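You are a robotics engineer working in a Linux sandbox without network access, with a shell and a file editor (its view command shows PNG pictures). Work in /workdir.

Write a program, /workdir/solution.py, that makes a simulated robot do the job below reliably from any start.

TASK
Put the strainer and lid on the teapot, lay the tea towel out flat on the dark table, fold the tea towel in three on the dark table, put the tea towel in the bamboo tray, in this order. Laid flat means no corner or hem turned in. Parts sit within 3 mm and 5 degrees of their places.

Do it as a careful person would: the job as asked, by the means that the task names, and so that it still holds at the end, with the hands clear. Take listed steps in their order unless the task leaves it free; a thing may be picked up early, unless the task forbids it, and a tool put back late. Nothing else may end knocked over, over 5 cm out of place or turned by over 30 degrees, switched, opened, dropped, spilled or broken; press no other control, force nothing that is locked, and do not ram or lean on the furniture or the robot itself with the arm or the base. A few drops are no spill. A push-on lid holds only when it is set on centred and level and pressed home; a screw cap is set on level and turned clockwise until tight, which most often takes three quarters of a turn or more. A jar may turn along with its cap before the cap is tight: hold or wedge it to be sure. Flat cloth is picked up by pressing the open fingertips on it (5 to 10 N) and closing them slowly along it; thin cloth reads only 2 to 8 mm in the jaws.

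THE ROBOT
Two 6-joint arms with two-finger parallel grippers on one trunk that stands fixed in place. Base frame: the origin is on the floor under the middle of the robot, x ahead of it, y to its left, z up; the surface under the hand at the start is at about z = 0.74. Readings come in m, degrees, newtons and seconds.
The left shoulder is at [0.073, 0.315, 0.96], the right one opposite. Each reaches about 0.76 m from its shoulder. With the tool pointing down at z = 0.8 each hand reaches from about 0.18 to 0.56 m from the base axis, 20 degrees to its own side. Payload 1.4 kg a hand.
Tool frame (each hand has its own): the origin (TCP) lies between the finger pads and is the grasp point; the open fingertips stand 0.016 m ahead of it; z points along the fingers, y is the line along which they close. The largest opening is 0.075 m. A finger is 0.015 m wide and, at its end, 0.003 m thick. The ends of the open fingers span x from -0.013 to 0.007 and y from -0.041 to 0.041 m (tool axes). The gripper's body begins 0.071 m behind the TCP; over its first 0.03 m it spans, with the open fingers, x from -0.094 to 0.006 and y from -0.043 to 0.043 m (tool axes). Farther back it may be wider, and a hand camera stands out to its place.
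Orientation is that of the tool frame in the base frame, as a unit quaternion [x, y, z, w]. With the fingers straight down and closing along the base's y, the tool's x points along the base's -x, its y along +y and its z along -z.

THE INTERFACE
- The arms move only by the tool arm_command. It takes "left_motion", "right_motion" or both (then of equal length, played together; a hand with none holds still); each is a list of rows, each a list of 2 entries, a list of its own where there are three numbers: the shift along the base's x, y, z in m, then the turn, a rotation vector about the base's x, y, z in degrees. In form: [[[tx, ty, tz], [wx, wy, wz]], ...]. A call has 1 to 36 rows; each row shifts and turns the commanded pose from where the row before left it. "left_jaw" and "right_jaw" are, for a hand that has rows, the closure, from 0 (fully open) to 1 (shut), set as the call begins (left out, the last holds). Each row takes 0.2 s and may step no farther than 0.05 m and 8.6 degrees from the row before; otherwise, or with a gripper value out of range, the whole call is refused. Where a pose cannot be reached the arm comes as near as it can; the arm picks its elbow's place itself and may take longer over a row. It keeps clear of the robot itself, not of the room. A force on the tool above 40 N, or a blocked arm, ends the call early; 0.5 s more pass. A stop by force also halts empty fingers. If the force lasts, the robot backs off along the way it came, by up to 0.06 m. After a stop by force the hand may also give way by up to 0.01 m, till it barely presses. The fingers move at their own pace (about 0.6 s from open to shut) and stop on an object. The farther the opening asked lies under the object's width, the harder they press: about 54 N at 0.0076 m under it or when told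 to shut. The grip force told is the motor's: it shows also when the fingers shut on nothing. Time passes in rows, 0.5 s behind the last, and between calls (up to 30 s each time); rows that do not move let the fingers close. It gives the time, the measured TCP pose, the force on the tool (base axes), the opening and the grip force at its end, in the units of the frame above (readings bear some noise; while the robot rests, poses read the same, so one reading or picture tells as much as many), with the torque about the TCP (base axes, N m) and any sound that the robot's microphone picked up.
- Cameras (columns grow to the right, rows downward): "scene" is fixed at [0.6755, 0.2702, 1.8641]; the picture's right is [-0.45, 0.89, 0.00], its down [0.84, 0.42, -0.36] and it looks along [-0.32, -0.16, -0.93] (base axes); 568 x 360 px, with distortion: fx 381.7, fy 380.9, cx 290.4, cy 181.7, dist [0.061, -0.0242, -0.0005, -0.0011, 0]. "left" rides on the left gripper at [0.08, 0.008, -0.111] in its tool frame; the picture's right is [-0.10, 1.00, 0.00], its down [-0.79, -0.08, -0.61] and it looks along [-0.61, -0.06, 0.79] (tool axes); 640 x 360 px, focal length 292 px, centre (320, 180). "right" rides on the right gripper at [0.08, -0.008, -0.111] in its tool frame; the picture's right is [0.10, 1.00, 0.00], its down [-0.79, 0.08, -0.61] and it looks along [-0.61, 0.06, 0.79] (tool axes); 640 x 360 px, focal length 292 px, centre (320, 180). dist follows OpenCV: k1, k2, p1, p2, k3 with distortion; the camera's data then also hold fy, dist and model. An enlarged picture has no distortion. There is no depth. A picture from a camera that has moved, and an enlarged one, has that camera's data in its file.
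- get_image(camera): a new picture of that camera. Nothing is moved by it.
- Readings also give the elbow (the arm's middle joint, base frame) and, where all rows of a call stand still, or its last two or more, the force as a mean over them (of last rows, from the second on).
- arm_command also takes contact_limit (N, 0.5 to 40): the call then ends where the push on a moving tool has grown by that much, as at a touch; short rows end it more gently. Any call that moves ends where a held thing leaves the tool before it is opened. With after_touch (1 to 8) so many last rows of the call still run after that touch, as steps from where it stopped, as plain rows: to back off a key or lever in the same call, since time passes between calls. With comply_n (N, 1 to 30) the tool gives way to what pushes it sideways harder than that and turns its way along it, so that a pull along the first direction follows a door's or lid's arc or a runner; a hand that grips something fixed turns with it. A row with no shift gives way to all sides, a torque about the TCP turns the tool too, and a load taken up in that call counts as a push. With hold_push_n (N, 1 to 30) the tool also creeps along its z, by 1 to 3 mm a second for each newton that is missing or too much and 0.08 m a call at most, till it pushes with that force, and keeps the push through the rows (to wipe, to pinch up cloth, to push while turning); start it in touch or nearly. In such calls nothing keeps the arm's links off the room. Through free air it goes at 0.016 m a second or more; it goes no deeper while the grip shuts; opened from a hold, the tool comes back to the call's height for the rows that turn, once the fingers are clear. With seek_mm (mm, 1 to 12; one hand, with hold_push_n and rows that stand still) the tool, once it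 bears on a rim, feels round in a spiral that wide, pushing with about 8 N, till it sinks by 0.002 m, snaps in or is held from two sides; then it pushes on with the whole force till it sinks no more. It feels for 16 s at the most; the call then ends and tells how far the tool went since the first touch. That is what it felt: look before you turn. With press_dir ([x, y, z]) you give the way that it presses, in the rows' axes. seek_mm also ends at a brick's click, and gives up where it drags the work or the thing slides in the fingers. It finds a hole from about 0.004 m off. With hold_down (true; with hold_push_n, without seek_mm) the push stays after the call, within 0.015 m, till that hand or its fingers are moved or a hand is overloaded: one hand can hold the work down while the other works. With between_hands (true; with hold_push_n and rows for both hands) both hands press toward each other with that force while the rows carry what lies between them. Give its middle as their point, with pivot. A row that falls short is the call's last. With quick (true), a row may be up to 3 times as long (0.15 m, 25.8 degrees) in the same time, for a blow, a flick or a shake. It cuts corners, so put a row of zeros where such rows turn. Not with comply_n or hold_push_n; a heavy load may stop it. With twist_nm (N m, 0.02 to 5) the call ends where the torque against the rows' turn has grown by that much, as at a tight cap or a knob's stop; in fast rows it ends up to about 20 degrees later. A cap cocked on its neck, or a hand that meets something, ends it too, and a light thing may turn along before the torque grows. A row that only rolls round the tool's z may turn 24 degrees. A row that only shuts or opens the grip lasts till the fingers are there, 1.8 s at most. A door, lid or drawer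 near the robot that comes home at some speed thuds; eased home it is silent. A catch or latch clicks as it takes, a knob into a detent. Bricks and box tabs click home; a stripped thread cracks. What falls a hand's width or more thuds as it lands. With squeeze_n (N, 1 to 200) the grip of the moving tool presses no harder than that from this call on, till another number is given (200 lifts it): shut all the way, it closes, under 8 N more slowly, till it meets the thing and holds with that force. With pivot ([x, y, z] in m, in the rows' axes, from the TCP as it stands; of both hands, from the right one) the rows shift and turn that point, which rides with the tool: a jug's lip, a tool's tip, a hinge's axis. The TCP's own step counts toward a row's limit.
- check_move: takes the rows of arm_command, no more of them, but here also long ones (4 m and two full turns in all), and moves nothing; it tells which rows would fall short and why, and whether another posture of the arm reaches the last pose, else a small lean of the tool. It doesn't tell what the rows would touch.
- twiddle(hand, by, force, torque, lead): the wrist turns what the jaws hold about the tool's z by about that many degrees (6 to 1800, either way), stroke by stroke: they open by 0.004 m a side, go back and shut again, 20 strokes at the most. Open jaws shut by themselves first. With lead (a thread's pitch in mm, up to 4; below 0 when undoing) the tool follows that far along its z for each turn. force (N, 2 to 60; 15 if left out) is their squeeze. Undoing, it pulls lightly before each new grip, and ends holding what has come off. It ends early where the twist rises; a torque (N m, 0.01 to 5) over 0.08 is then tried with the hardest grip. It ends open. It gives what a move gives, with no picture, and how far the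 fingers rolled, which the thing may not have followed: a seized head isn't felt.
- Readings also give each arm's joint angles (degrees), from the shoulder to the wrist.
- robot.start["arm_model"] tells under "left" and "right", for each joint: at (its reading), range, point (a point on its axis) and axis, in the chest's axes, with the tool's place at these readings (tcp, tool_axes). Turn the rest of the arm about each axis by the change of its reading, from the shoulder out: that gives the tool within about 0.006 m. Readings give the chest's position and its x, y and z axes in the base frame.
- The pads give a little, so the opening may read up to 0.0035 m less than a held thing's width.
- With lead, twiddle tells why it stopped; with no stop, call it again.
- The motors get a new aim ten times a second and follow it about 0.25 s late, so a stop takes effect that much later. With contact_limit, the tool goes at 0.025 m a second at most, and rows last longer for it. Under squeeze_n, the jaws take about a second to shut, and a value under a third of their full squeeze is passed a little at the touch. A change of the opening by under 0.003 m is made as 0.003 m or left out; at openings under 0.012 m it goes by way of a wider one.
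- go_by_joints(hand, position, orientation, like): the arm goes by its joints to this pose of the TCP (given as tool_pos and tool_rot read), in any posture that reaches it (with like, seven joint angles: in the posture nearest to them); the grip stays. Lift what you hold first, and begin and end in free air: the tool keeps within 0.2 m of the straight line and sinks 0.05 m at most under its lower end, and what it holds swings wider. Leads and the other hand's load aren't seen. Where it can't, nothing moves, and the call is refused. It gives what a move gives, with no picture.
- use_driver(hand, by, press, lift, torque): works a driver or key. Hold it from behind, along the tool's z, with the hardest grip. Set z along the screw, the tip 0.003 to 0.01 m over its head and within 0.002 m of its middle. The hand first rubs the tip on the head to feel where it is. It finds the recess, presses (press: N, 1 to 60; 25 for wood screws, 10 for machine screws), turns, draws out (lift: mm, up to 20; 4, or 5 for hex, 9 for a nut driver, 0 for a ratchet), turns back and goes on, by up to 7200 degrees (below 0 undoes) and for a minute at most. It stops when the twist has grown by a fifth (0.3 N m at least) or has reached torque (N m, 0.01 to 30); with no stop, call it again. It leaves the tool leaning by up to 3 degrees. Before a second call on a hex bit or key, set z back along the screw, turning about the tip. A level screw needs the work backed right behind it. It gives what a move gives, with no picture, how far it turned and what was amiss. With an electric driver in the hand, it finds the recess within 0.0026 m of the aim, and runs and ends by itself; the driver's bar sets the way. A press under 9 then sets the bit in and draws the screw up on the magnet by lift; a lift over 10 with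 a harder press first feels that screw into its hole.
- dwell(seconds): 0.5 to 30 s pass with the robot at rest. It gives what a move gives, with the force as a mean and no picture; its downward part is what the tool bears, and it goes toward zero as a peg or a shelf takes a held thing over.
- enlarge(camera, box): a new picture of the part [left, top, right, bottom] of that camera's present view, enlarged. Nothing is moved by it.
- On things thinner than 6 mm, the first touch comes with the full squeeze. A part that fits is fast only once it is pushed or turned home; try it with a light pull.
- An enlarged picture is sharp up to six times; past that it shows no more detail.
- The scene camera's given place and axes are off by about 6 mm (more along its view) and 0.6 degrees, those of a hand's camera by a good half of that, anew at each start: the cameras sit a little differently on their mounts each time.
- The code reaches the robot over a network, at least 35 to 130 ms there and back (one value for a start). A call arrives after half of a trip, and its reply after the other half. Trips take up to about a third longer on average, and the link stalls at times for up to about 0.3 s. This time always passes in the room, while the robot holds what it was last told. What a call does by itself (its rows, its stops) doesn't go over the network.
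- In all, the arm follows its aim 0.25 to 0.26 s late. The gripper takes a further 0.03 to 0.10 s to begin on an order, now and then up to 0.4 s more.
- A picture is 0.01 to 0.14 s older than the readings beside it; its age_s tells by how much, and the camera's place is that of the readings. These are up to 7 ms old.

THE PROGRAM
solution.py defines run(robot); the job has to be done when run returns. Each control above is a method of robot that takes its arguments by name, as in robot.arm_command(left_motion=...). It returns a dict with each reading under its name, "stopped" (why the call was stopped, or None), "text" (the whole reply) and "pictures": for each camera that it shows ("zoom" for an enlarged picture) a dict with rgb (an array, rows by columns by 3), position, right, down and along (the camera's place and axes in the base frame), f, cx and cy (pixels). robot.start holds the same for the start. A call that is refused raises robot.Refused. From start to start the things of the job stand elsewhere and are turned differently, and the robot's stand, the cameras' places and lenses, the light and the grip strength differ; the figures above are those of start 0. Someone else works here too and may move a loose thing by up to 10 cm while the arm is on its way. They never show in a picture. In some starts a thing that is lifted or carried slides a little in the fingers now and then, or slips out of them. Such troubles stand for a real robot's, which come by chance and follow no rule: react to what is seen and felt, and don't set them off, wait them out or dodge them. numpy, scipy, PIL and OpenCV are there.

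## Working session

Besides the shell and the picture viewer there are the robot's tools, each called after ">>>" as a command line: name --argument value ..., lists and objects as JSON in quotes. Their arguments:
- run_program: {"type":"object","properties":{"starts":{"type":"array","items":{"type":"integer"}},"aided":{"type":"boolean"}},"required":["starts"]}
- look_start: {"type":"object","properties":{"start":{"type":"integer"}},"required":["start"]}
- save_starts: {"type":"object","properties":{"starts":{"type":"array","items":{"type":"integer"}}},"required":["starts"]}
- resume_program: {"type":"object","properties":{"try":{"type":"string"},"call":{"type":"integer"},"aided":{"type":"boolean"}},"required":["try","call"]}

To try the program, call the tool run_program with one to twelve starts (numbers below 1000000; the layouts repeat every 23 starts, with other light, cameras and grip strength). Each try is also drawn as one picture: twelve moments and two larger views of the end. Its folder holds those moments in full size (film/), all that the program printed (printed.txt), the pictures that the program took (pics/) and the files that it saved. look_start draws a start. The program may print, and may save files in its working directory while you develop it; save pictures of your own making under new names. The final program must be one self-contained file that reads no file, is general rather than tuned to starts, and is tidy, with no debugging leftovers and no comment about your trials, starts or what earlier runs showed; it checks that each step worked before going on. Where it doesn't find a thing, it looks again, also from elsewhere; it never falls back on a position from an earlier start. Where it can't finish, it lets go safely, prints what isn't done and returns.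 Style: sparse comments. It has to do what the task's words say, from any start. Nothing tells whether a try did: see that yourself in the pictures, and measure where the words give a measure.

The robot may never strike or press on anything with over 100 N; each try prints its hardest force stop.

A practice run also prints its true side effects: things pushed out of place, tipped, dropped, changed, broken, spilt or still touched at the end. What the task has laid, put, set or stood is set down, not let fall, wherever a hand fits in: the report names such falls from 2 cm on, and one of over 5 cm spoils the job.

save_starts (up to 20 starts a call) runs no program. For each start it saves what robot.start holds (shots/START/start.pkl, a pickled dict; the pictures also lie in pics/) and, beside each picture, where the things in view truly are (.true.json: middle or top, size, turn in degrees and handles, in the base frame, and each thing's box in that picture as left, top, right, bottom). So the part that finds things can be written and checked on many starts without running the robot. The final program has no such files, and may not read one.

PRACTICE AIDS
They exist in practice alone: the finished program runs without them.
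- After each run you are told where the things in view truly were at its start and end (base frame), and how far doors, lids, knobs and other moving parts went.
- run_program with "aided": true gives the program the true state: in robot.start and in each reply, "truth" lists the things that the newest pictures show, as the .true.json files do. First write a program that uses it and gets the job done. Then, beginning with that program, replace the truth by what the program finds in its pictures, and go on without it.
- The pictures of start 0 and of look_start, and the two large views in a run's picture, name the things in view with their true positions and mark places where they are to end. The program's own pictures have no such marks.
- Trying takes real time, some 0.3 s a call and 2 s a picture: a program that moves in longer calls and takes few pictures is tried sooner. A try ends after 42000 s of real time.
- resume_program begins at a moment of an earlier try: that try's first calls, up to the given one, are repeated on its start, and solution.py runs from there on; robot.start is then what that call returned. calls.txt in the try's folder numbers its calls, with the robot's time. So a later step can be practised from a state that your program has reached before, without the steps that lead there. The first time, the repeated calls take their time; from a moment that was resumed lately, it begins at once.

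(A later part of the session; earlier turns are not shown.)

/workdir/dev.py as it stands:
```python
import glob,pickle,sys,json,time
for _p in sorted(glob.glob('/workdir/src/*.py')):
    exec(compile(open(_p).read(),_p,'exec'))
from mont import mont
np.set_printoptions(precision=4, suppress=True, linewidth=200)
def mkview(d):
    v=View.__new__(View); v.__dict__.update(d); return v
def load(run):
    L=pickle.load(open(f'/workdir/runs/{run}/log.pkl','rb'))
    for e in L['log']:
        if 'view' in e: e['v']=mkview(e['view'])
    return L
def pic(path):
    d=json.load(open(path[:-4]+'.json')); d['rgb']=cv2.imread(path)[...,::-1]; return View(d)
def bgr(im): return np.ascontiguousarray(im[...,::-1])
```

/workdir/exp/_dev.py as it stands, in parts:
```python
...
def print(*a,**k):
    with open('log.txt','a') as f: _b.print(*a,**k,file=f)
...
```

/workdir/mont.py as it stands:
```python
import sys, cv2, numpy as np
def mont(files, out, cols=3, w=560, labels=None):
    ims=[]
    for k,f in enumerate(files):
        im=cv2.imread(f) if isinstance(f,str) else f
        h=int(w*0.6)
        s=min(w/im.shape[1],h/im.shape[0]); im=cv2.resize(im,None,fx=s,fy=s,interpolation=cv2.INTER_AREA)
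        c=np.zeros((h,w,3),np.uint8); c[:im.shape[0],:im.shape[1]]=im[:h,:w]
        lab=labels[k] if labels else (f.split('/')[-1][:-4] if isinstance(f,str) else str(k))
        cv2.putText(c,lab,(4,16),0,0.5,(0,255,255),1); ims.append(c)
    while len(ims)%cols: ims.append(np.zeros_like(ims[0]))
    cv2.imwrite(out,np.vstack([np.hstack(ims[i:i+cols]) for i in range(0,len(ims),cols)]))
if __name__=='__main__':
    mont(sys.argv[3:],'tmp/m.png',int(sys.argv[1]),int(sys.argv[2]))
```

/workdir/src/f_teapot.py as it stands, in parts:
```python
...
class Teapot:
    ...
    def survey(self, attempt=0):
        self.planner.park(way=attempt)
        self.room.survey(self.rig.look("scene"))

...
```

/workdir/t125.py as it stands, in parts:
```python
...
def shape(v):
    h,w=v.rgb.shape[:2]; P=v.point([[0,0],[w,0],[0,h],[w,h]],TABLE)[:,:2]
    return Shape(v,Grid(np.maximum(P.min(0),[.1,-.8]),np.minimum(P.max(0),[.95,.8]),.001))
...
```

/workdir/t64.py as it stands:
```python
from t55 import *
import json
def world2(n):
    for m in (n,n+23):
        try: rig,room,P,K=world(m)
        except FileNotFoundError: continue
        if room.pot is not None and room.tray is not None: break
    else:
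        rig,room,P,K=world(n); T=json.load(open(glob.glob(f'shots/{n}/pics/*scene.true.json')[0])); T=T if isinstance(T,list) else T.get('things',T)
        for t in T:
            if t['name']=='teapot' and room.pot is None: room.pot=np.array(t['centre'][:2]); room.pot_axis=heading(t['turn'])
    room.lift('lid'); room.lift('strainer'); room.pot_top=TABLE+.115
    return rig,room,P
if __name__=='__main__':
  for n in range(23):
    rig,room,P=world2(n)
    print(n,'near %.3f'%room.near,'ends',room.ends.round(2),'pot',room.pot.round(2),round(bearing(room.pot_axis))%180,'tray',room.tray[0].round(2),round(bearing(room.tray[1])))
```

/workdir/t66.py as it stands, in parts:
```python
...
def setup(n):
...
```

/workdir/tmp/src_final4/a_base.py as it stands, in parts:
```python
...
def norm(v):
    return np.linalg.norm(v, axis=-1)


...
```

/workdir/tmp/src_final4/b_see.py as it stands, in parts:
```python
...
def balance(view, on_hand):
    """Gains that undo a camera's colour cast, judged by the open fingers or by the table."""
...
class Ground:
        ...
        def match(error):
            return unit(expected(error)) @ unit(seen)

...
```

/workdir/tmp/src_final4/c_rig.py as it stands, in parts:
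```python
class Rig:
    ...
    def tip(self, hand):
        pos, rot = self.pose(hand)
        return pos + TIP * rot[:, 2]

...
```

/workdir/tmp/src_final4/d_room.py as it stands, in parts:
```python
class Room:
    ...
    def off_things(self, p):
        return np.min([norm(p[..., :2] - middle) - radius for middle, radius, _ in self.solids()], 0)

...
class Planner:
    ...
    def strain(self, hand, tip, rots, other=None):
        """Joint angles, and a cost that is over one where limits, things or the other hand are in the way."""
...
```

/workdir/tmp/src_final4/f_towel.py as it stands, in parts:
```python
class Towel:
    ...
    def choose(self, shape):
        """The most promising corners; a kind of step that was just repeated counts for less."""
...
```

```bash
cd /workdir && timeout 100 python3 t125.py 101 473 474 475 476 478 479 481 482 2>&1 | tail -12
```

```text
473 1481 0.414x0.300 sq0.97 th0.36 | 473 1496 0.301x0.145 sq0.92 th0.43 | 473 1515 0.302x0.147 sq0.93 th0.45 | 79 looks
474 616 0.420x0.307 sq0.96 th0.39 | 474 631 0.307x0.151 sq0.96 th0.39 | 474 761 0.314x0.152 sq0.91 th0.43 | 40 looks
475 155 0.408x0.305 sq0.94 th0.36 | 475 571 0.302x0.157 sq0.92 th0.38 | 475 590 0.307x0.149 sq0.93 th0.39 | 27 looks
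476 194 0.416x0.297 sq0.97 th0.36 | 476 210 0.300x0.139 sq0.95 th0.41 | 476 230 0.299x0.143 sq0.95 th0.46 | 11 looks
478 280 0.420x0.297 sq0.96 th0.39 | 478 299 0.303x0.143 sq0.95 th0.40 | 478 319 0.307x0.141 sq0.93 th0.46 | 14 looks
479 465 0.420x0.305 sq0.96 th0.36 | 479 484 0.304x0.151 sq0.96 th0.38 | 479 503 0.303x0.154 sq0.92 th0.38 | 25 looks
481 157 0.420x0.296 sq0.96 th0.44 | 481 173 0.305x0.150 sq0.95 th0.33 | 481 204 0.298x0.145 sq0.94 th0.41 | 9 looks
482 216 0.418x0.300 sq0.96 th0.34 | 482 232 0.305x0.141 sq0.95 th0.39 | 482 252 0.299x0.135 sq0.96 th0.41 | 12 looks
```

View /workdir/tmp/m483.png

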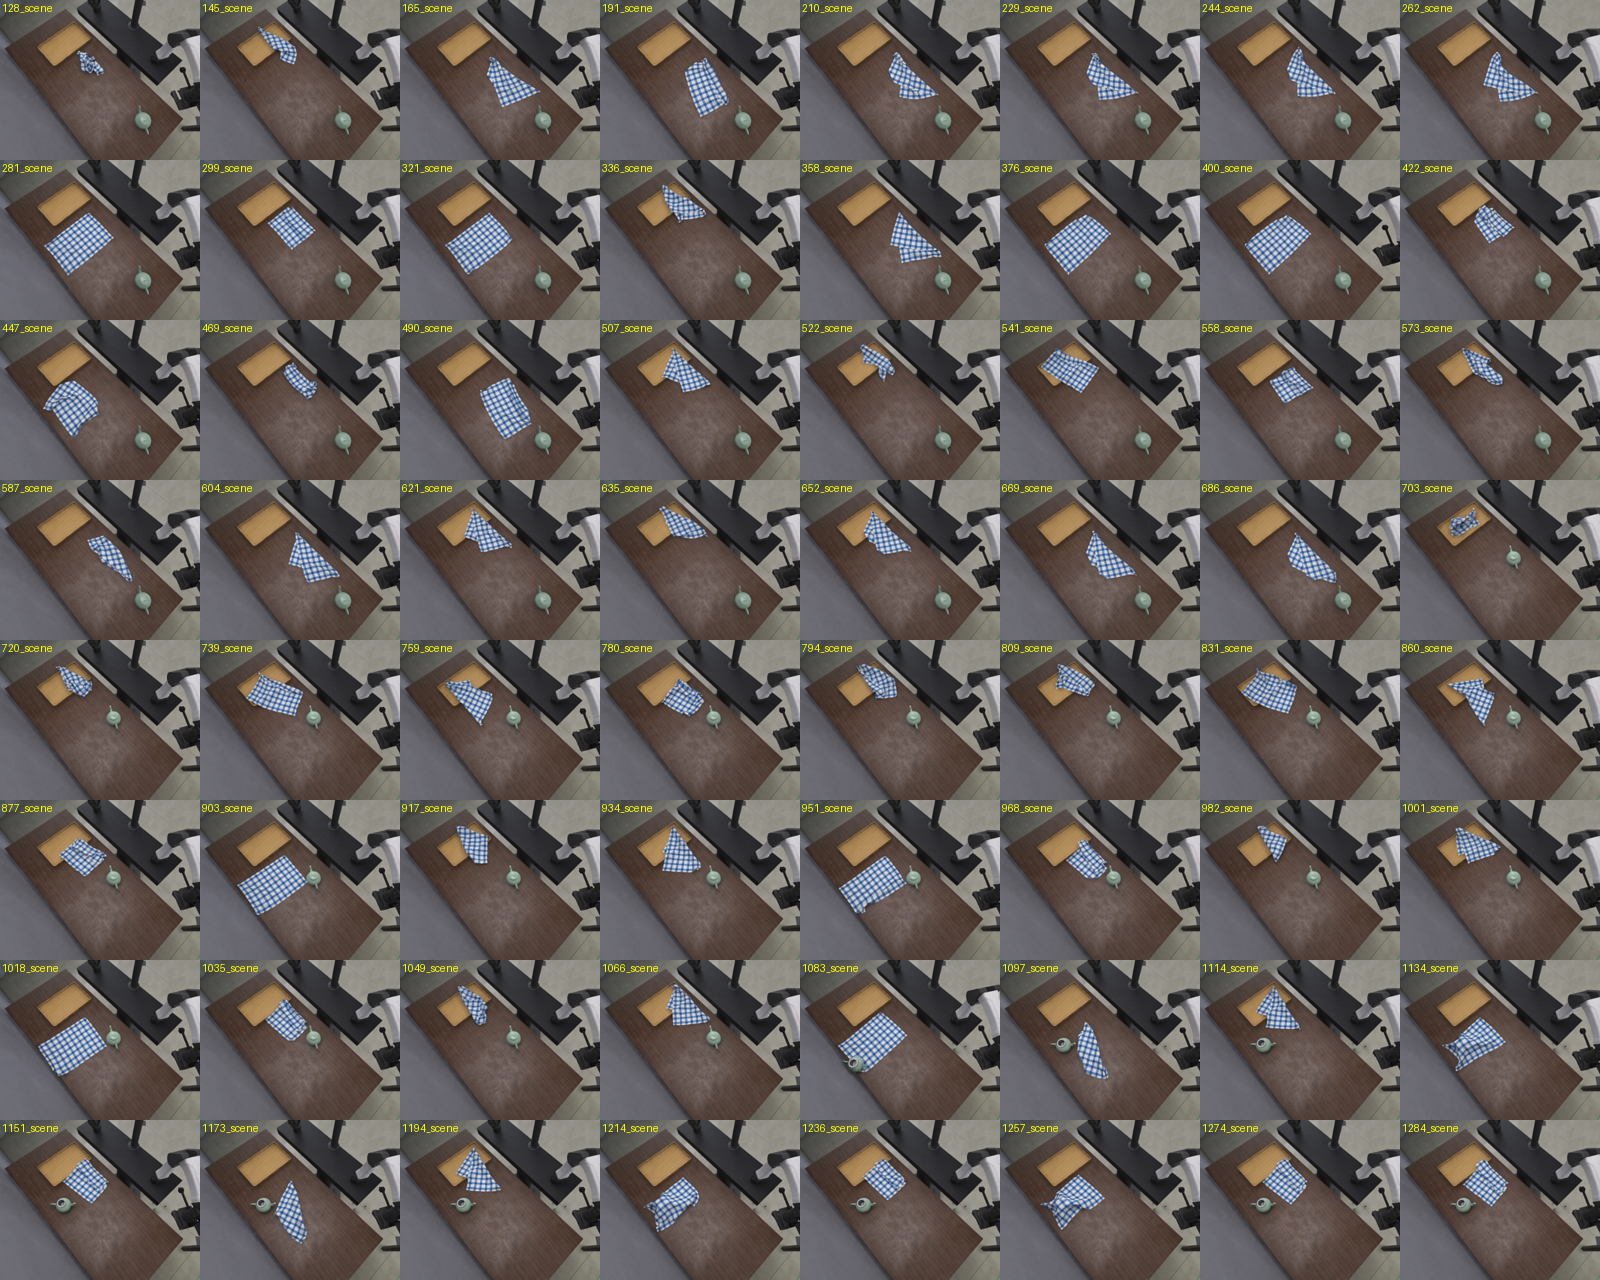

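View /workdir/tmp/m.png

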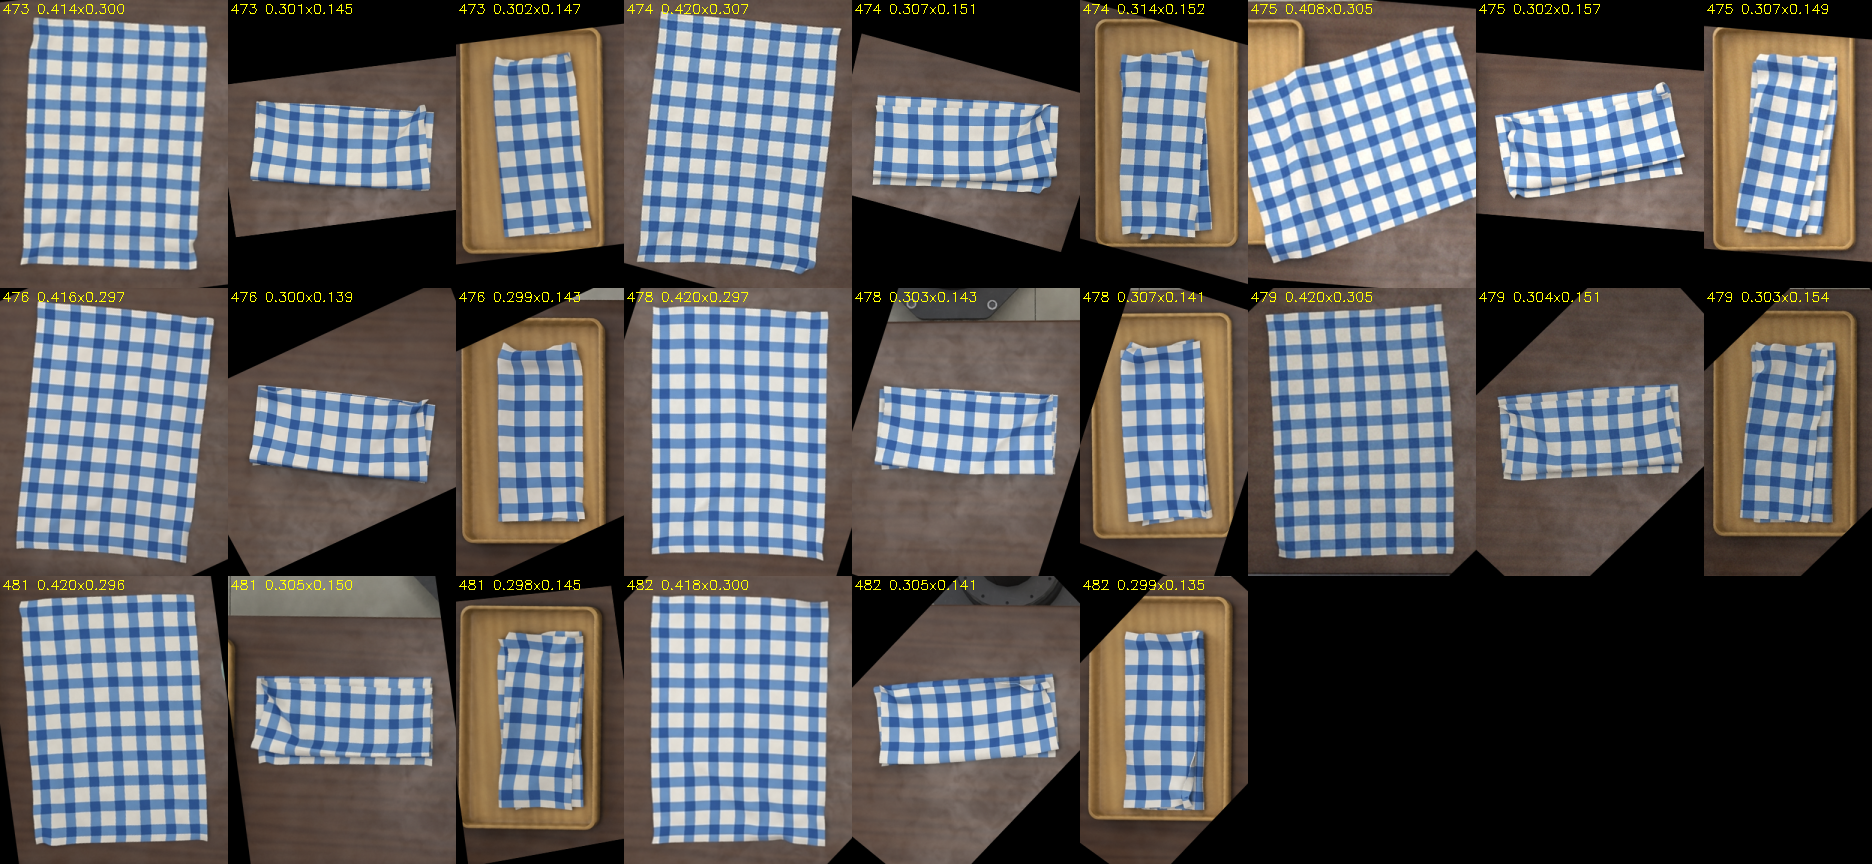

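```bash
cd /workdir && cat > t144.py <<'EOF'
import glob,re,json
from PIL import Image,ImageDraw
def num(f): return int(re.match(r'\d+',f.split('/')[-1]).group())
fs=sorted(glob.glob('runs/101_start483/pics/*.png'),key=num)
sel=[f for f in fs if 686<=num(f)<=704 or 1066<=num(f)<=1084]
print([f.split('/')[-1] for f in sel])
W,H=400,260
m=Image.new('RGB',(W*4,H*((len(sel)+3)//4)))
for i,f in enumerate(sel):
    im=Image.open(f).convert('RGB'); im.thumbnail((W,H))
    ImageDraw.Draw(im).text((2,2),f.split('/')[-1][:-4],fill='yellow')
    m.paste(im,(i%4*W,i//4*H))
m.save('tmp/m483.png')
EOF
timeout 60 python3 t144.py; sed -n '686,704p;1066,1084p' runs/101_start483/calls.txt | cut -c1-160
```

```text
['686_scene.png', '687_zoom.png', '689_left.png', '690_right.png', '703_scene.png', '704_zoom.png', '1066_scene.png', '1067_zoom.png', '1069_left.png', '1070_right.png', '1083_scene.png', '1084_zoom.png']
686 1292.6 s arm_command
687 1293.4 s arm_command
688 1296.1 s arm_command
689 1297.6 s dwell
690 1301.1 s arm_command
691 1302.3 s arm_command
692 1303.6 s arm_command
693 1308.0 s arm_command
694 1308.1 s get_image
695 1308.7 s enlarge
696 1310.8 s arm_command
697 1310.9 s get_image
698 1311.3 s enlarge
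699 1316.8 s arm_command
700 1316.9 s get_image
701 1317.4 s get_image
702 1319.0 s arm_command
703 1321.5 s arm_command
704 1327.4 s arm_command
1066 2050.2 s arm_command
1067 2051.4 s arm_command
1068 2056.9 s arm_command
1069 2057.0 s get_image
1070 2057.5 s enlarge
1071 2059.6 s arm_command
1072 2059.7 s get_image
1073 2060.5 s enlarge
1074 2066.5 s arm_command
1075 2066.6 s get_image
1076 2067.4 s get_image
1077 2069.0 s arm_command
1078 2071.2 s arm_command
1079 2077.1 s arm_command
1080 2080.7 s arm_command
1081 2081.5 s arm_command
1082 2082.3 s arm_command
1083 2083.2 s arm_command
1084 2085.7 s arm_command
```

```bash
cd /workdir && cat t142.py; timeout 90 python3 t142.py 101 2>&1 | tail -14; grep -n "def off_things" -B14 -A10 src/d_room.py; grep -n "def survey" -A32 src/d_room.py
```

```text
# last full-size look before the fold: corner zooms with reach
from t134 import *
rows=[]
for run in sorted(glob.glob(f'runs/{sys.argv[1]}_start*')):
    S=[]
    for n,v in looks(run)[::-1]:
        s=shape(v)
        if s.area>.108: S.append((n,v,s))
        elif S: break
    if not S: continue
    n,v,s=S[0]; print(run[-3:],[(m,x.flat(),[round(1000*reach(x,p,i)[0]) for p,i in x.frame()]) for m,_,x in S[:3][::-1]]); ims=[]
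    for k,(p,i) in enumerate(s.frame()):
        im=bgr(v.sample(v.rgb,Grid(p+.035*i-.05,p+.035*i+.05,.00062).points(TABLE+.003)))[:160,:160].copy()
        cv2.putText(im,f'{run[-3:]} {1000*reach(s,p,i)[0]:.0f}',(2,12),0,0.45,(0,255,255),1); ims.append(im)
    rows.append(np.hstack(ims+[np.zeros((160,6,3),np.uint8)]))
N=3; cv2.imwrite('tmp/m.png',np.vstack([np.hstack((rows[i:i+N]+[0*rows[0]]*N)[:N]) for i in range(0,len(rows),N)]))
473 [(1481, True, [26, 29, 25, 25])]
474 [(724, False, [29, 13, 29, 29])]
475 [(536, False, [30, 26, 20, 26]), (553, False, [29, 26, 20, 25]), (565, False, [27, 20, 41, 39])]
476 [(194, True, [26, 27, 27, 29])]
477 [(2143, False, [22, 21, 28, 29])]
478 [(280, True, [29, 27, 28, 28])]
479 [(451, True, [25, 15, 28, 27]), (465, True, [26, 24, 27, 28])]
480 [(2067, False, [29, 27, 0, 29])]
481 [(157, True, [28, 24, 26, 25])]
482 [(201, True, [28, 29, 19, 27]), (216, True, [28, 28, 26, 27])]
483 [(1084, False, [12, 27, 29, 13])]
86-        return np.min([p[..., 0] - self.near, self.far - p[..., 0], p[..., 1] - self.ends[0], self.ends[1] - p[..., 1]], 0)
87-
88-    def off_tray(self, p):
89-        """Level distance from the tray's rim, below zero inside it."""
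90-        middle, axis, half = self.tray
91-        d = abs((p[..., :2] - middle) @ np.array([axis, left_of(axis)]).T) - half
92-        return norm(np.maximum(d, 0)) + np.minimum(d.max(-1), 0)
93-
94-    def solids(self):
95-        """Upright cylinders (middle, radius, top) round the tea things."""
96-        pot = [(self.pot, 0.053, self.POT_TOP + 0.005), (self.pot, 0.032, self.pot_top)]
97-        pot += [(self.pot + s * self.pot_axis * 0.072, 0.025, self.POT_TOP) for s in (1, -1)]
98-        return pot + [(p[:2], 0.033, p[2]) for p in self.parts.values()]
99-
100:    def off_things(self, p):
101-        return np.min([norm(p[..., :2] - middle) - radius for middle, radius, _ in self.solids()], 0)
102-
103-    def free(self, p):
104-        """Level distance from anything on the table, and from its edge."""
105-        return min(self.on_table(p), self.off_things(p), self.off_tray(p), norm(self.cloth - p[:2]).min(initial=1) - 0.015)
106-
107-    def clearance(self, p):
108-        """Distance of points from the table, the wall behind it, the robot's stand and the things."""
109-        x, y, z = np.moveaxis(p, -1, 0)
110-        columns = [(norm(p[..., :2] - middle) - radius, top) for middle, radius, top in self.solids()]
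16:    def survey(self, view):
17-        """Finds the table, the tray and the tea things; returns their names."""
18-        grid = Grid([0.0, -1.0], [1.1, 1.0], 0.002)
19-        colours = Colours(view.rgb)
20-
21-        def flat(image, z):
22-            return view.sample(image.astype(np.float32), grid.points(z))
23-
24-        def parts(mask, z, least):
25-            return blobs(flat(mask, z) > 0.5, least / grid.cell ** 2)
26-
27-        core = (flat(colours.wood, TABLE) > 0.99) & (abs(grid.points()[..., :2] - [0.53, 0]) < [0.2, 0.45]).all(-1)
28-        warm, leafy = (np.median(flat(image, TABLE)[core]) for image in (colours.warm, colours.leafy))
29-        wooden = morph(morph(colours.wood & (colours.leafy < leafy + 0.035) | colours.bamboo, cv2.MORPH_OPEN, 2), cv2.MORPH_CLOSE, 3)
30-        for top in parts(wooden, TABLE, 0.15)[:self.near is None]:
31-            near, far, ys = (grid.low[k] + grid.cell * np.nonzero(top.sum(1 - k) > share * top.sum(1 - k).max())[0]
32-                             for k, share in ((0, 0.55), (0, 0.25), (1, 0.4)))
33-            self.near, self.far, self.ends = near[0], np.clip(far[-1], near[0] + 0.575, near[0] + 0.6), ys[[0, -1]]
34-        if self.near is None:
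35-            return []
36-        seen = {}
37-        for tray in parts(morph(colours.bamboo, cv2.MORPH_CLOSE, 2), self.RIM - 0.006, 0.07)[:1]:
38-            middle, size, angle = cv2.minAreaRect(grid.place(np.argwhere(tray)).astype(np.float32))
39-            axis = heading(angle if size[0] > size[1] else angle + 90)
40-            seen["tray"], self.tray = middle, (np.array(middle), axis * np.sign(axis[0]), np.array([max(size), min(size)]) / 2)
41-        green = morph(colours.leafy > leafy + 0.11, cv2.MORPH_CLOSE, 1) & (colours.warm < warm - 0.12) & (colours.light > 3.2)
42-        self.suspects = {"strainer": [], "lid": []}
43-        for name, z, radii in (("pot", 0.045, (0.042, 0.065)), ("lid", 0.015, (0.016, 0.036))):
44-            widest = radii[0]
45-            for blob in parts(green, TABLE + z, 0.001):
46-                blob = ndimage.binary_fill_holes(morph(blob, cv2.MORPH_CLOSE, 4))
47-                depth = cv2.distanceTransform(blob.astype(np.uint8), cv2.DIST_L2, 5) * grid.cell
48-                if name == "lid" and self.pot is not None:
```

View /workdir/tmp/m483.png

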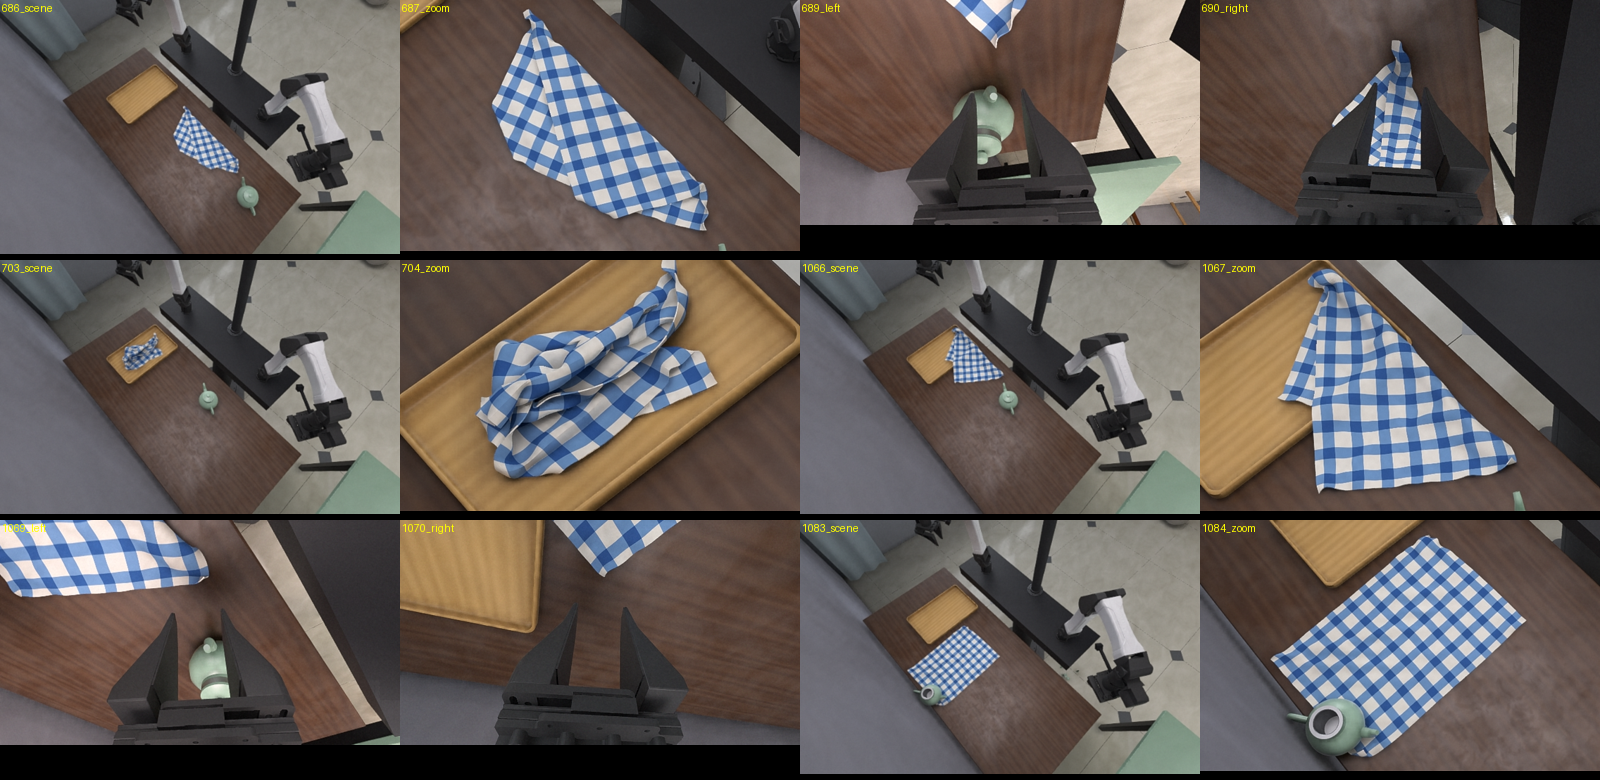

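>>> save_starts --starts '[483,480,481]'

```text
shots/483: start.pkl, pics/000_scene.true.json, pics/000_right.true.json, pics/000_left.true.json
shots/480: start.pkl, pics/000_scene.true.json, pics/000_right.true.json, pics/000_left.true.json
shots/481: start.pkl, pics/000_scene.true.json, pics/000_right.true.json, pics/000_left.true.json
```

```bash
cd /workdir && cp tmp/m.png tmp/m_corners101.png; cat t134.py | head -30; echo ----; head -20 t98.py; echo ----; sed -n 1,45p src/c_rig.py; echo ---; sed -n 48,84p src/d_room.py; grep -n "def over" -A4 src/a_base.py
```

```text
# reach of each corner tip beyond its dark square, in all near-flat looks
from t125 import *
from multiprocessing import Pool
import pickle
def reach(s,p,i):
    dark=s.grid.place(np.argwhere((s.dye>.8)&s.mask)); dark=dark[norm(dark-p-.03*i)<.04]
    if len(dark)<20: return 0,0
    first=dark[np.argsort(dark@i)[10]]; sq=dark[norm(dark-first-.008*i)<.02].mean(0)
    o=s.outline[norm(s.outline-sq)<.05]; return ((sq-o)@i).max(), 0
def job(run):
    out=[]
    try: Ls=looks(run)
    except Exception: return out
    for n,v in Ls:
        s=shape(v)
        if s.area>.112 and s.flat():
            for k,(p,i) in enumerate(s.frame()):
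                if not v.shows(np.array([at(p,TABLE)]),6).all(): continue
                out.append((reach(s,p,i)[0],run[-3:],n,k,bgr(v.sample(v.rgb,Grid(p+.025*i-.04,p+.025*i+.04,.0006).points(TABLE+.003)))[:132,:132].copy()))
    return out
if __name__=='__main__':
    runs=sorted(sum((glob.glob(f'runs/{r}_start*') for r in ('043','044','070','087','088')),[]))
    R=sorted(sum(Pool(8).map(job,runs),[]),key=lambda r:r[0]); print(len(R),len({(r[1],r[2]) for r in R}),np.round(1000*np.percentile([r[0] for r in R],[2,5,10,20,50,90]),1))
    ims=[]
    for r,run,n,k,im in R[:40]: cv2.putText(im,f'{run}.{n}.{k} {1000*r:.0f}',(2,12),0,0.42,(0,255,255),1); ims.append(im)
    N=10; cv2.imwrite('tmp/m.png',np.vstack([np.hstack((ims[i:i+N]+[0*ims[0]]*N)[:N]) for i in range(0,len(ims),N)]))
----
# flat_plot on all layouts: margins and near-hem grip cost
from t66 import *
from multiprocessing import Pool
def one(n):
    rig,room,P,T,W=setup(n); t0=time.time()
    s,t=T.flat_plot(.272); dt=time.time()-t0; m=(s['left']+s['right'])/2; a=-left_of(t)
    pts=np.array([m+u*t+v*a for u in np.linspace(-.017,.396,20) for v in(-.146,.146)])
    pick={h:Corner(m+.396*t+SIDE[h]*.146*a,unit(-t-SIDE[h]*a),1,True) for h in HANDS}
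    return f"{n:2} near {room.near:.3f} cost {T.cost:4.1f} mid {m.round(2)} ang {bearing(-t):3.0f} far {room.far-pts[:,0].max():.3f} nearx {pts[:,0].min():.3f} tray {room.off_tray(pts).min():.3f} pot {room.off_things(pts).min():.3f} grip {T.strain(pick):.1f} acc {max(T.access(h,c.tip-.012*t) for h,c in pick.items()):.1f} z {T.headroom(s,t)[1]} fit {T.fit(s,t,T.RUN,.425):.1f} {dt:.1f}s"
if __name__=='__main__':
    for l in Pool(2).map(one,list(map(int,sys.argv[1:])) or range(23)): print(l)
----


class Rig:
    """The robot, with hand poses and hand pictures in the scene camera's frame."""

    FINGERTIPS = np.array([[0.0055, -0.0404, TIP], [0.0055, 0.0404, TIP]])
    ASIDE = (62, 0.27), (72, 0.36), (10, 0.23)

    def __init__(self, robot):
        self.robot = robot
        self.state, self.latest, self.slipped = None, {}, set()
        self.take_in(robot.start)
        chest = np.array(robot.start["chest position"])
        self.arms = {h: Arm(robot.start["arm_model"][h], chest) for h in HANDS}
        self.drift = {h: Drift(self.arms[h]) for h in HANDS}
        self.mount = {h: np.zeros(3) for h in HANDS}
        self.first = {name: (View(pic), self.latest.get(name)) for name, pic in robot.start["pictures"].items()}
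        self.gains = {name: balance(view, name in HANDS) for name, (view, _) in self.first.items()}
        self.ground = Ground()
        self.aim = {h: self.reading(h) for h in HANDS}

    def take_in(self, reply):
        self.state = reply
        for h in HANDS:
            self.latest[h] = np.array(reply[h + "_tool_pos"]), Rotation.from_quat(reply[h + "_tool_rot"]).as_matrix()

    def call(self, name, **args):
        reply = getattr(self.robot, name)(**args)
        if "left_tool_pos" in reply:
            self.take_in(reply)
        return reply

    def reading(self, hand):
        return self.latest[hand]

    def pose(self, hand):
        pos, rot = self.reading(hand)
        error = self.drift[hand].predict(pos, rot)[0]
        return pos + error[3:] / 1000, turn(error[:3]) @ rot

    def pos(self, hand):
        return self.pose(hand)[0]

    def tip(self, hand):
        pos, rot = self.pose(hand)
---
                if name == "lid" and self.pot is not None:
                    depth = depth * (norm(grid.points()[..., :2] - self.pot) > 0.07)
                middle = grid.place(np.argwhere(depth >= 0.85 * depth.max()).mean(0))
                if widest < depth.max() < radii[1] and self.on_table(middle) > -0.01:
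                    seen[name], widest = middle, depth.max()
                    if name == "pot":
                        spread = grid.place(np.argwhere(blob)) - middle
                        self.pot, self.pot_axis = middle, np.linalg.eigh(spread.T @ spread)[1][:, 1]
                    else:
                        self.suspects[name].insert(0, middle)
        grey = flat((colours.warm < warm - 0.15) & ~morph(green, cv2.MORPH_OPEN, 1), TABLE + 0.06)
        cloth = flat(morph(colours.blue, cv2.MORPH_OPEN, 1), TABLE + 0.06)
        self.cloth = grid.place(np.argwhere(flat(morph(colours.blue, cv2.MORPH_OPEN, 1), TABLE + 0.01) > 0.5))
        light = flat(np.log(view.rgb.mean(2) + 1), TABLE + 0.06)
        r = norm(np.indices((61, 61)).T - 30) * grid.cell

        def mean(image, low, high):
            ring = np.float32((r > low) & (r < high))
            return cv2.filter2D(image, -1, ring / ring.sum())

        flange = np.clip(mean(light, 0.023, 0.028) - mean(light, 0.014, 0.02), 0, 0.3) / 0.3
        score = mean(grey, 0.01, 0.028) * (0.85 + 0.3 * flange) - 0.3 * mean(grey, 0.033, 0.044) - mean(grey, 0.044, 0.06)
        score = (score - 3 * mean(cloth, 0, 0.028)) * (self.on_table(grid.points()) > -0.01)
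        while score.max() > 0.25 and len(self.suspects["strainer"]) < 4:
            place = grid.place(np.unravel_index(score.argmax(), score.shape))
            score[norm(grid.points()[..., :2] - place) < 0.05] = 0
            self.suspects["strainer"].append(place)
            seen.setdefault("strainer", place)
        self.parts = {name: at(seen[name], TABLE + top) for name, top in (("strainer", 0.06), ("lid", 0.035))
                      if name in seen and name in self.loose}
        return list(seen)

    def lift(self, name):
        self.loose.discard(name)
        self.parts.pop(name, None)

    def on_table(self, p):
62:def over(value, limit, scale):
63-    """A cost that is zero up to the limit and one a scale beyond it."""
64-    return (np.maximum(0, (value - limit) / scale)) ** 2
65-
66-
```

View /workdir/tmp/m.png

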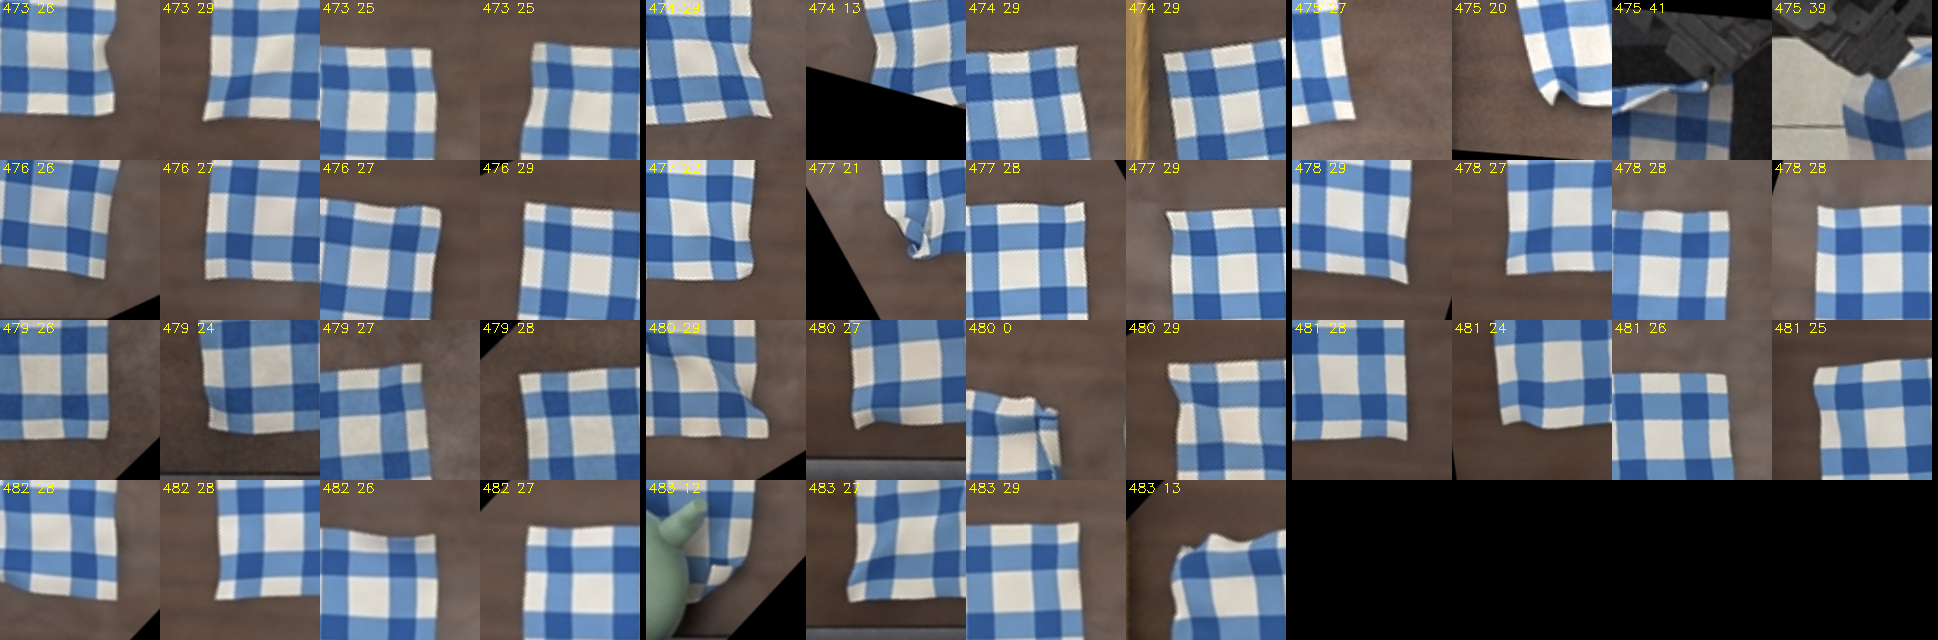

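```bash
cd /workdir && grep -n "def setup" -A16 t66.py; grep -n "def looks" -A14 t125.py t1[0-2]*.py | head -40; grep -n "def shape" -A8 t125.py t1[0-2]*.py | head -20; head -5 t125.py t66.py; nproc; grep -n "def grips" -A32 src/d_room.py; grep -n "def look" -A10 src/c_rig.py
```

```text
5:def setup(n):
6-    rig0,room,_=world2(n); start.update(rig0.robot.start); start['stopped']=None; start['text']=''
7-    f=Fake(); f.arms=rig0.arms; rig=Rig(f); P=Planner(rig,room); T=Towel(rig,room,P); rig.width=lambda h:.002
8-    W=[]; ac=f.arm_command
9-    def g(**a):
10-        P0={h:(np.array(f.st[h+'_tool_pos']),Rotation.from_quat(f.st[h+'_tool_rot']).as_matrix()) for h in HANDS}
11-        for k in range(len(a.get('left_motion') or a['right_motion'])):
12-            P0={h:(P0[h][0]+a[h+'_motion'][k][0],turn(a[h+'_motion'][k][1])@P0[h][1]) if h+'_motion' in a else P0[h] for h in HANDS}
13-            body=[(room.clearance(p+P.BODY[:,:3]@R.T)-P.BODY[:,3]).min() for p,R in P0.values()]
14-            W.append((norm(np.subtract(*[p+R@f.arms[h].wrist for h,(p,R) in P0.items()])),min(f.arms[h].margin(*P0[h])[1] for h in HANDS),min(body)))
15-        return ac(**a)
16-    f.arm_command=g
17-    return rig,room,P,T,W
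18-if __name__=='__main__':
19-  for n in map(int,sys.argv[1:]) if sys.argv[1:] else range(23):
20-    rig,room,P,T,W=setup(n); out=[]; t0=time.time()
21-    def snap(t):
t125.py:4:def looks(run):
t125.py-5-    first=pic(run+'/pics/000_scene.png'); gain=balance(first,False); fs=sorted(glob.glob(run+'/pics/*.png'),key=lambda f:int(os.path.basename(f).split('_')[0]))
t125.py-6-    out=[]
t125.py-7-    for a,b in zip(fs,fs[1:]):
t125.py-8-        if a.endswith('scene.png') and b.endswith('zoom.png') and int(os.path.basename(b).split('_')[0])>9:
t125.py-9-            v=pic(b)
t125.py-10-            if norm(v.pos-first.pos)>.01: continue
t125.py-11-            v.rgb=np.clip(v.rgb*gain+.5,0,255).astype(np.uint8); out.append((int(os.path.basename(b).split('_')[0]),v))
t125.py-12-    return out
t125.py-13-def shape(v):
t125.py-14-    h,w=v.rgb.shape[:2]; P=v.point([[0,0],[w,0],[0,h],[w,h]],TABLE)[:,:2]
t125.py-15-    return Shape(v,Grid(np.maximum(P.min(0),[.1,-.8]),np.minimum(P.max(0),[.95,.8]),.001))
t125.py-16-def ortho(v,s,half,k):
t125.py-17-    m=s.box()[0]; im=bgr(v.sample(v.rgb,Grid(m-half,m+half,.001).points(TABLE+.004))); return cv2.resize(im,None,fx=k,fy=k,interpolation=cv2.INTER_AREA)
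t125.py-18-if __name__=='__main__':
--
t125.py:4:def looks(run):
t125.py-5-    first=pic(run+'/pics/000_scene.png'); gain=balance(first,False); fs=sorted(glob.glob(run+'/pics/*.png'),key=lambda f:int(os.path.basename(f).split('_')[0]))
t125.py-6-    out=[]
t125.py-7-    for a,b in zip(fs,fs[1:]):
t125.py-8-        if a.endswith('scene.png') and b.endswith('zoom.png') and int(os.path.basename(b).split('_')[0])>9:
t125.py-9-            v=pic(b)
t125.py-10-            if norm(v.pos-first.pos)>.01: continue
t125.py-11-            v.rgb=np.clip(v.rgb*gain+.5,0,255).astype(np.uint8); out.append((int(os.path.basename(b).split('_')[0]),v))
t125.py-12-    return out
t125.py-13-def shape(v):
t125.py-14-    h,w=v.rgb.shape[:2]; P=v.point([[0,0],[w,0],[0,h],[w,h]],TABLE)[:,:2]
t125.py-15-    return Shape(v,Grid(np.maximum(P.min(0),[.1,-.8]),np.minimum(P.max(0),[.95,.8]),.001))
t125.py-16-def ortho(v,s,half,k):
t125.py-17-    m=s.box()[0]; im=bgr(v.sample(v.rgb,Grid(m-half,m+half,.001).points(TABLE+.004))); return cv2.resize(im,None,fx=k,fy=k,interpolation=cv2.INTER_AREA)
t125.py-18-if __name__=='__main__':
t125.py:13:def shape(v):
t125.py-14-    h,w=v.rgb.shape[:2]; P=v.point([[0,0],[w,0],[0,h],[w,h]],TABLE)[:,:2]
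t125.py-15-    return Shape(v,Grid(np.maximum(P.min(0),[.1,-.8]),np.minimum(P.max(0),[.95,.8]),.001))
t125.py-16-def ortho(v,s,half,k):
t125.py-17-    m=s.box()[0]; im=bgr(v.sample(v.rgb,Grid(m-half,m+half,.001).points(TABLE+.004))); return cv2.resize(im,None,fx=k,fy=k,interpolation=cv2.INTER_AREA)
t125.py-18-if __name__=='__main__':
t125.py-19-    rows=[]
t125.py-20-    for run in sorted(glob.glob(f'runs/{sys.argv[1]}_start*')):
t125.py-21-        if len(sys.argv)>2 and run.split('start')[1] not in sys.argv[2:]: continue
--
t125.py:13:def shape(v):
t125.py-14-    h,w=v.rgb.shape[:2]; P=v.point([[0,0],[w,0],[0,h],[w,h]],TABLE)[:,:2]
t125.py-15-    return Shape(v,Grid(np.maximum(P.min(0),[.1,-.8]),np.minimum(P.max(0),[.95,.8]),.001))
t125.py-16-def ortho(v,s,half,k):
t125.py-17-    m=s.box()[0]; im=bgr(v.sample(v.rgb,Grid(m-half,m+half,.001).points(TABLE+.004))); return cv2.resize(im,None,fx=k,fy=k,interpolation=cv2.INTER_AREA)
t125.py-18-if __name__=='__main__':
t125.py-19-    rows=[]
t125.py-20-    for run in sorted(glob.glob(f'runs/{sys.argv[1]}_start*')):
t125.py-21-        if len(sys.argv)>2 and run.split('start')[1] not in sys.argv[2:]: continue
==> t125.py <==
# final runs: looks from pics/ ; montage of last flat, folded, stowed
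from dev import *
import glob,os
def looks(run):
    first=pic(run+'/pics/000_scene.png'); gain=balance(first,False); fs=sorted(glob.glob(run+'/pics/*.png'),key=lambda f:int(os.path.basename(f).split('_')[0]))

==> t66.py <==
# kinematics of S (lay_end), far pinch and A (lay_flat) on all layouts
from t12 import *
from t64 import world2
import io,contextlib
def setup(n):
2
156:    def grips(self, spots):
157-        """Turns for pinches at (place, closing direction, closure), clear of things and of each other; and their cost."""
158-        rots, total = {}, 0
159-        for hand, (spot, closing, _) in spots.items():
160-            other = at(spots[OTHER[hand]][0], TABLE) if len(spots) == 2 else None
161-            askew = abs(wrap(2 * (self.angles[:, 0] + 90 - bearing(closing)))) / 2
162-            (q, low), (_, high) = (self.strain(hand, at(spot, z), self.level, other) for z in (TABLE, TABLE + 0.06))
163-            fingers = at(spot, 0) + self.level @ [0, 1, 0] * np.linspace(-0.022, 0.022, 5)[:, None, None]
164-            rim = over(-abs(self.room.off_tray(fingers) + 0.003).min(0), -0.021, 0.003)
165-            things = over(-self.room.off_things(fingers).min(0), -0.02, 0.004)
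166-            roll = (q[:, 5] / 200) ** 2 + over(abs(q[:, 5]), 90, 12)
167-            cost = (askew / 30) ** 2 + (self.angles[:, 1] / 45) ** 2 + roll + 2 * (low + high) + rim + things
168-            rots[hand], total = self.level[cost.argmin()], total + cost.min()
169-        return rots, total
170-
171-    def blade(self, hand, spots, way):
172-        """A turn for wiping over places with the shut fingers, broadside on if that can be; and its cost."""
173-        out = bearing(spots[-1] - self.rig.arms[hand].base)
174-        angles = np.array(list(itertools.product((-30, -15, 0, 15, 30), range(0, 61, 6), range(-180, 180, 15))))
175-        rots = np.array([tool(out + side, lean) @ turn([0, 0, spin]) for side, lean, spin in angles])
176-        cost = (angles[:, 1] / 45) ** 2 + 2 * (1 - abs(rots[:, :2, 0] @ left_of(way)))
177-        for spot, z in ((spots[0], 0.06), (spots[0], 0), (spots[-1], 0)):
178-            q, strain = self.strain(hand, at(spot, TABLE + z), rots)
179-            cost = cost + 2 * strain + (q[:, 5] / 300) ** 2
180-        return rots[cost.argmin()], cost.min()
181-
182-    def choices(self, hand, tip, wish, other, exact=False):
183-        """Turns of a hand at a tip, with their joint angles and a cost that grows away from the wished turn."""
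184-        outward = turn([0, 0, bearing(tip[:2] - self.rig.arms[hand].base)])
185-        rots = wish[None] if exact else outward @ self.changes @ outward.T @ wish
186-        q, cost = self.strain(hand, tip, rots, other)
187-        return rots, q, 4 * cost + 0.5 * (3 - np.einsum("nij,ij->n", rots, wish))
188-
78:    def look(self, camera, box=None):
79-        view = self.picture(camera, box)
80-        return self.placed(camera, view) if camera in HANDS else view
81-
82-    def close_up(self, camera, points):
83-        """An enlarged picture that just holds the given points."""
84-        whole, then = self.first[camera]
85-        if camera in HANDS:
86-            pos, rot = self.pose(camera)
87-            points = then[0] + ((points - pos) @ rot - self.mount[camera]) @ then[1].T
88-        px = whole.pixel(points).reshape(-1, 2)
```

```bash
cd /workdir && cat > t145.py <<'EOF'
# picks near the teapot, offline
import sys,os
os.environ['OMP_NUM_THREADS']='1'
import t66,t125
from t125 import *
from multiprocessing import Pool
def job(a):
    run,ns=a; rig,room,P,T,W=t66.setup(int(run[-3:])%23)
    first=pic(run+'/pics/000_scene.png'); gain=balance(first,False); out=[]
    room.loose=set(); room.pot_top=room.POT_TOP+.03
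    for n in ns:
        w=pic(f'{run}/pics/{n:03}_scene.png'); w.rgb=np.clip(w.rgb*gain+.5,0,255).astype(np.uint8); room.survey(w)
        v=pic(f'{run}/pics/{n+1:03}_zoom.png'); v.rgb=np.clip(v.rgb*gain+.5,0,255).astype(np.uint8); s=shape(v)
        T.luck=np.random.default_rng(1); p=T.choose(s)
        ends=room.pot+np.outer([1,-1],room.pot_axis)*.072
        out.append(f"{run[-3:]} {n} pot {room.pot.round(3)} "+' '.join(f"{h} {c.tip.round(3)} off {1000*room.off_things(c.tip):.0f} spot {1000*room.off_things(c.tip+.015*c.inward):.0f} end {1000*norm(ends-c.tip).min():.0f} |" for h,c in p.items())+f" strain {T.strain(p):.1f}")
    return out
if __name__=='__main__':
    J=[('runs/101_start483',[686,1066,604,652,669])]
    ns=[int(os.path.basename(f).split('_')[0]) for f in glob.glob('runs/088_start450/pics/*_scene.png')]
    J.append(('runs/088_start450',sorted(n for n in ns if 790<=n<=820)))
    for o in Pool(2).map(job,J): print('\n'.join(o))
EOF
timeout 100 python3 t145.py 2>&1 | tail -20; head -8 dev.py
```

```text
483 686 pot [0.402 0.53 ] left [0.344 0.42 ] off 27 spot 41 end 52 | right [ 0.291 -0.073] off 519 spot 505 end 544 | strain 0.2
483 1066 pot [0.343 0.192] left [0.25  0.054] off 71 spot 78 end 96 | right [ 0.489 -0.106] off 269 spot 263 end 294 | strain 3.3
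483 604 pot [0.402 0.53 ] left [0.293 0.405] off 72 spot 78 end 97 | right [ 0.293 -0.075] off 521 spot 507 end 546 | strain 0.2
483 652 pot [0.401 0.53 ] left [0.311 0.131] off 314 spot 329 end 339 | right [ 0.302 -0.361] off 804 spot 790 end 829 | strain 0.2
483 669 pot [0.402 0.53 ] left [0.302 0.391] off 76 spot 86 end 101 | right [ 0.289 -0.094] off 541 spot 528 end 566 | strain 0.2
450 799 pot [0.597 0.301] left [0.248 0.05 ] off 342 spot 345 end 367 | right [ 0.363 -0.393] off 637 spot 627 end 662 | strain 0.1
450 816 pot [0.598 0.3  ] left [0.55  0.158] off 55 spot 70 end 80 | right [ 0.356 -0.032] off 315 spot 304 end 340 | strain 0.7
import glob,pickle,sys,json,time
for _p in sorted(glob.glob('/workdir/src/*.py')):
    exec(compile(open(_p).read(),_p,'exec'))
from mont import mont
np.set_printoptions(precision=4, suppress=True, linewidth=200)
def mkview(d):
    v=View.__new__(View); v.__dict__.update(d); return v
def load(run):
```

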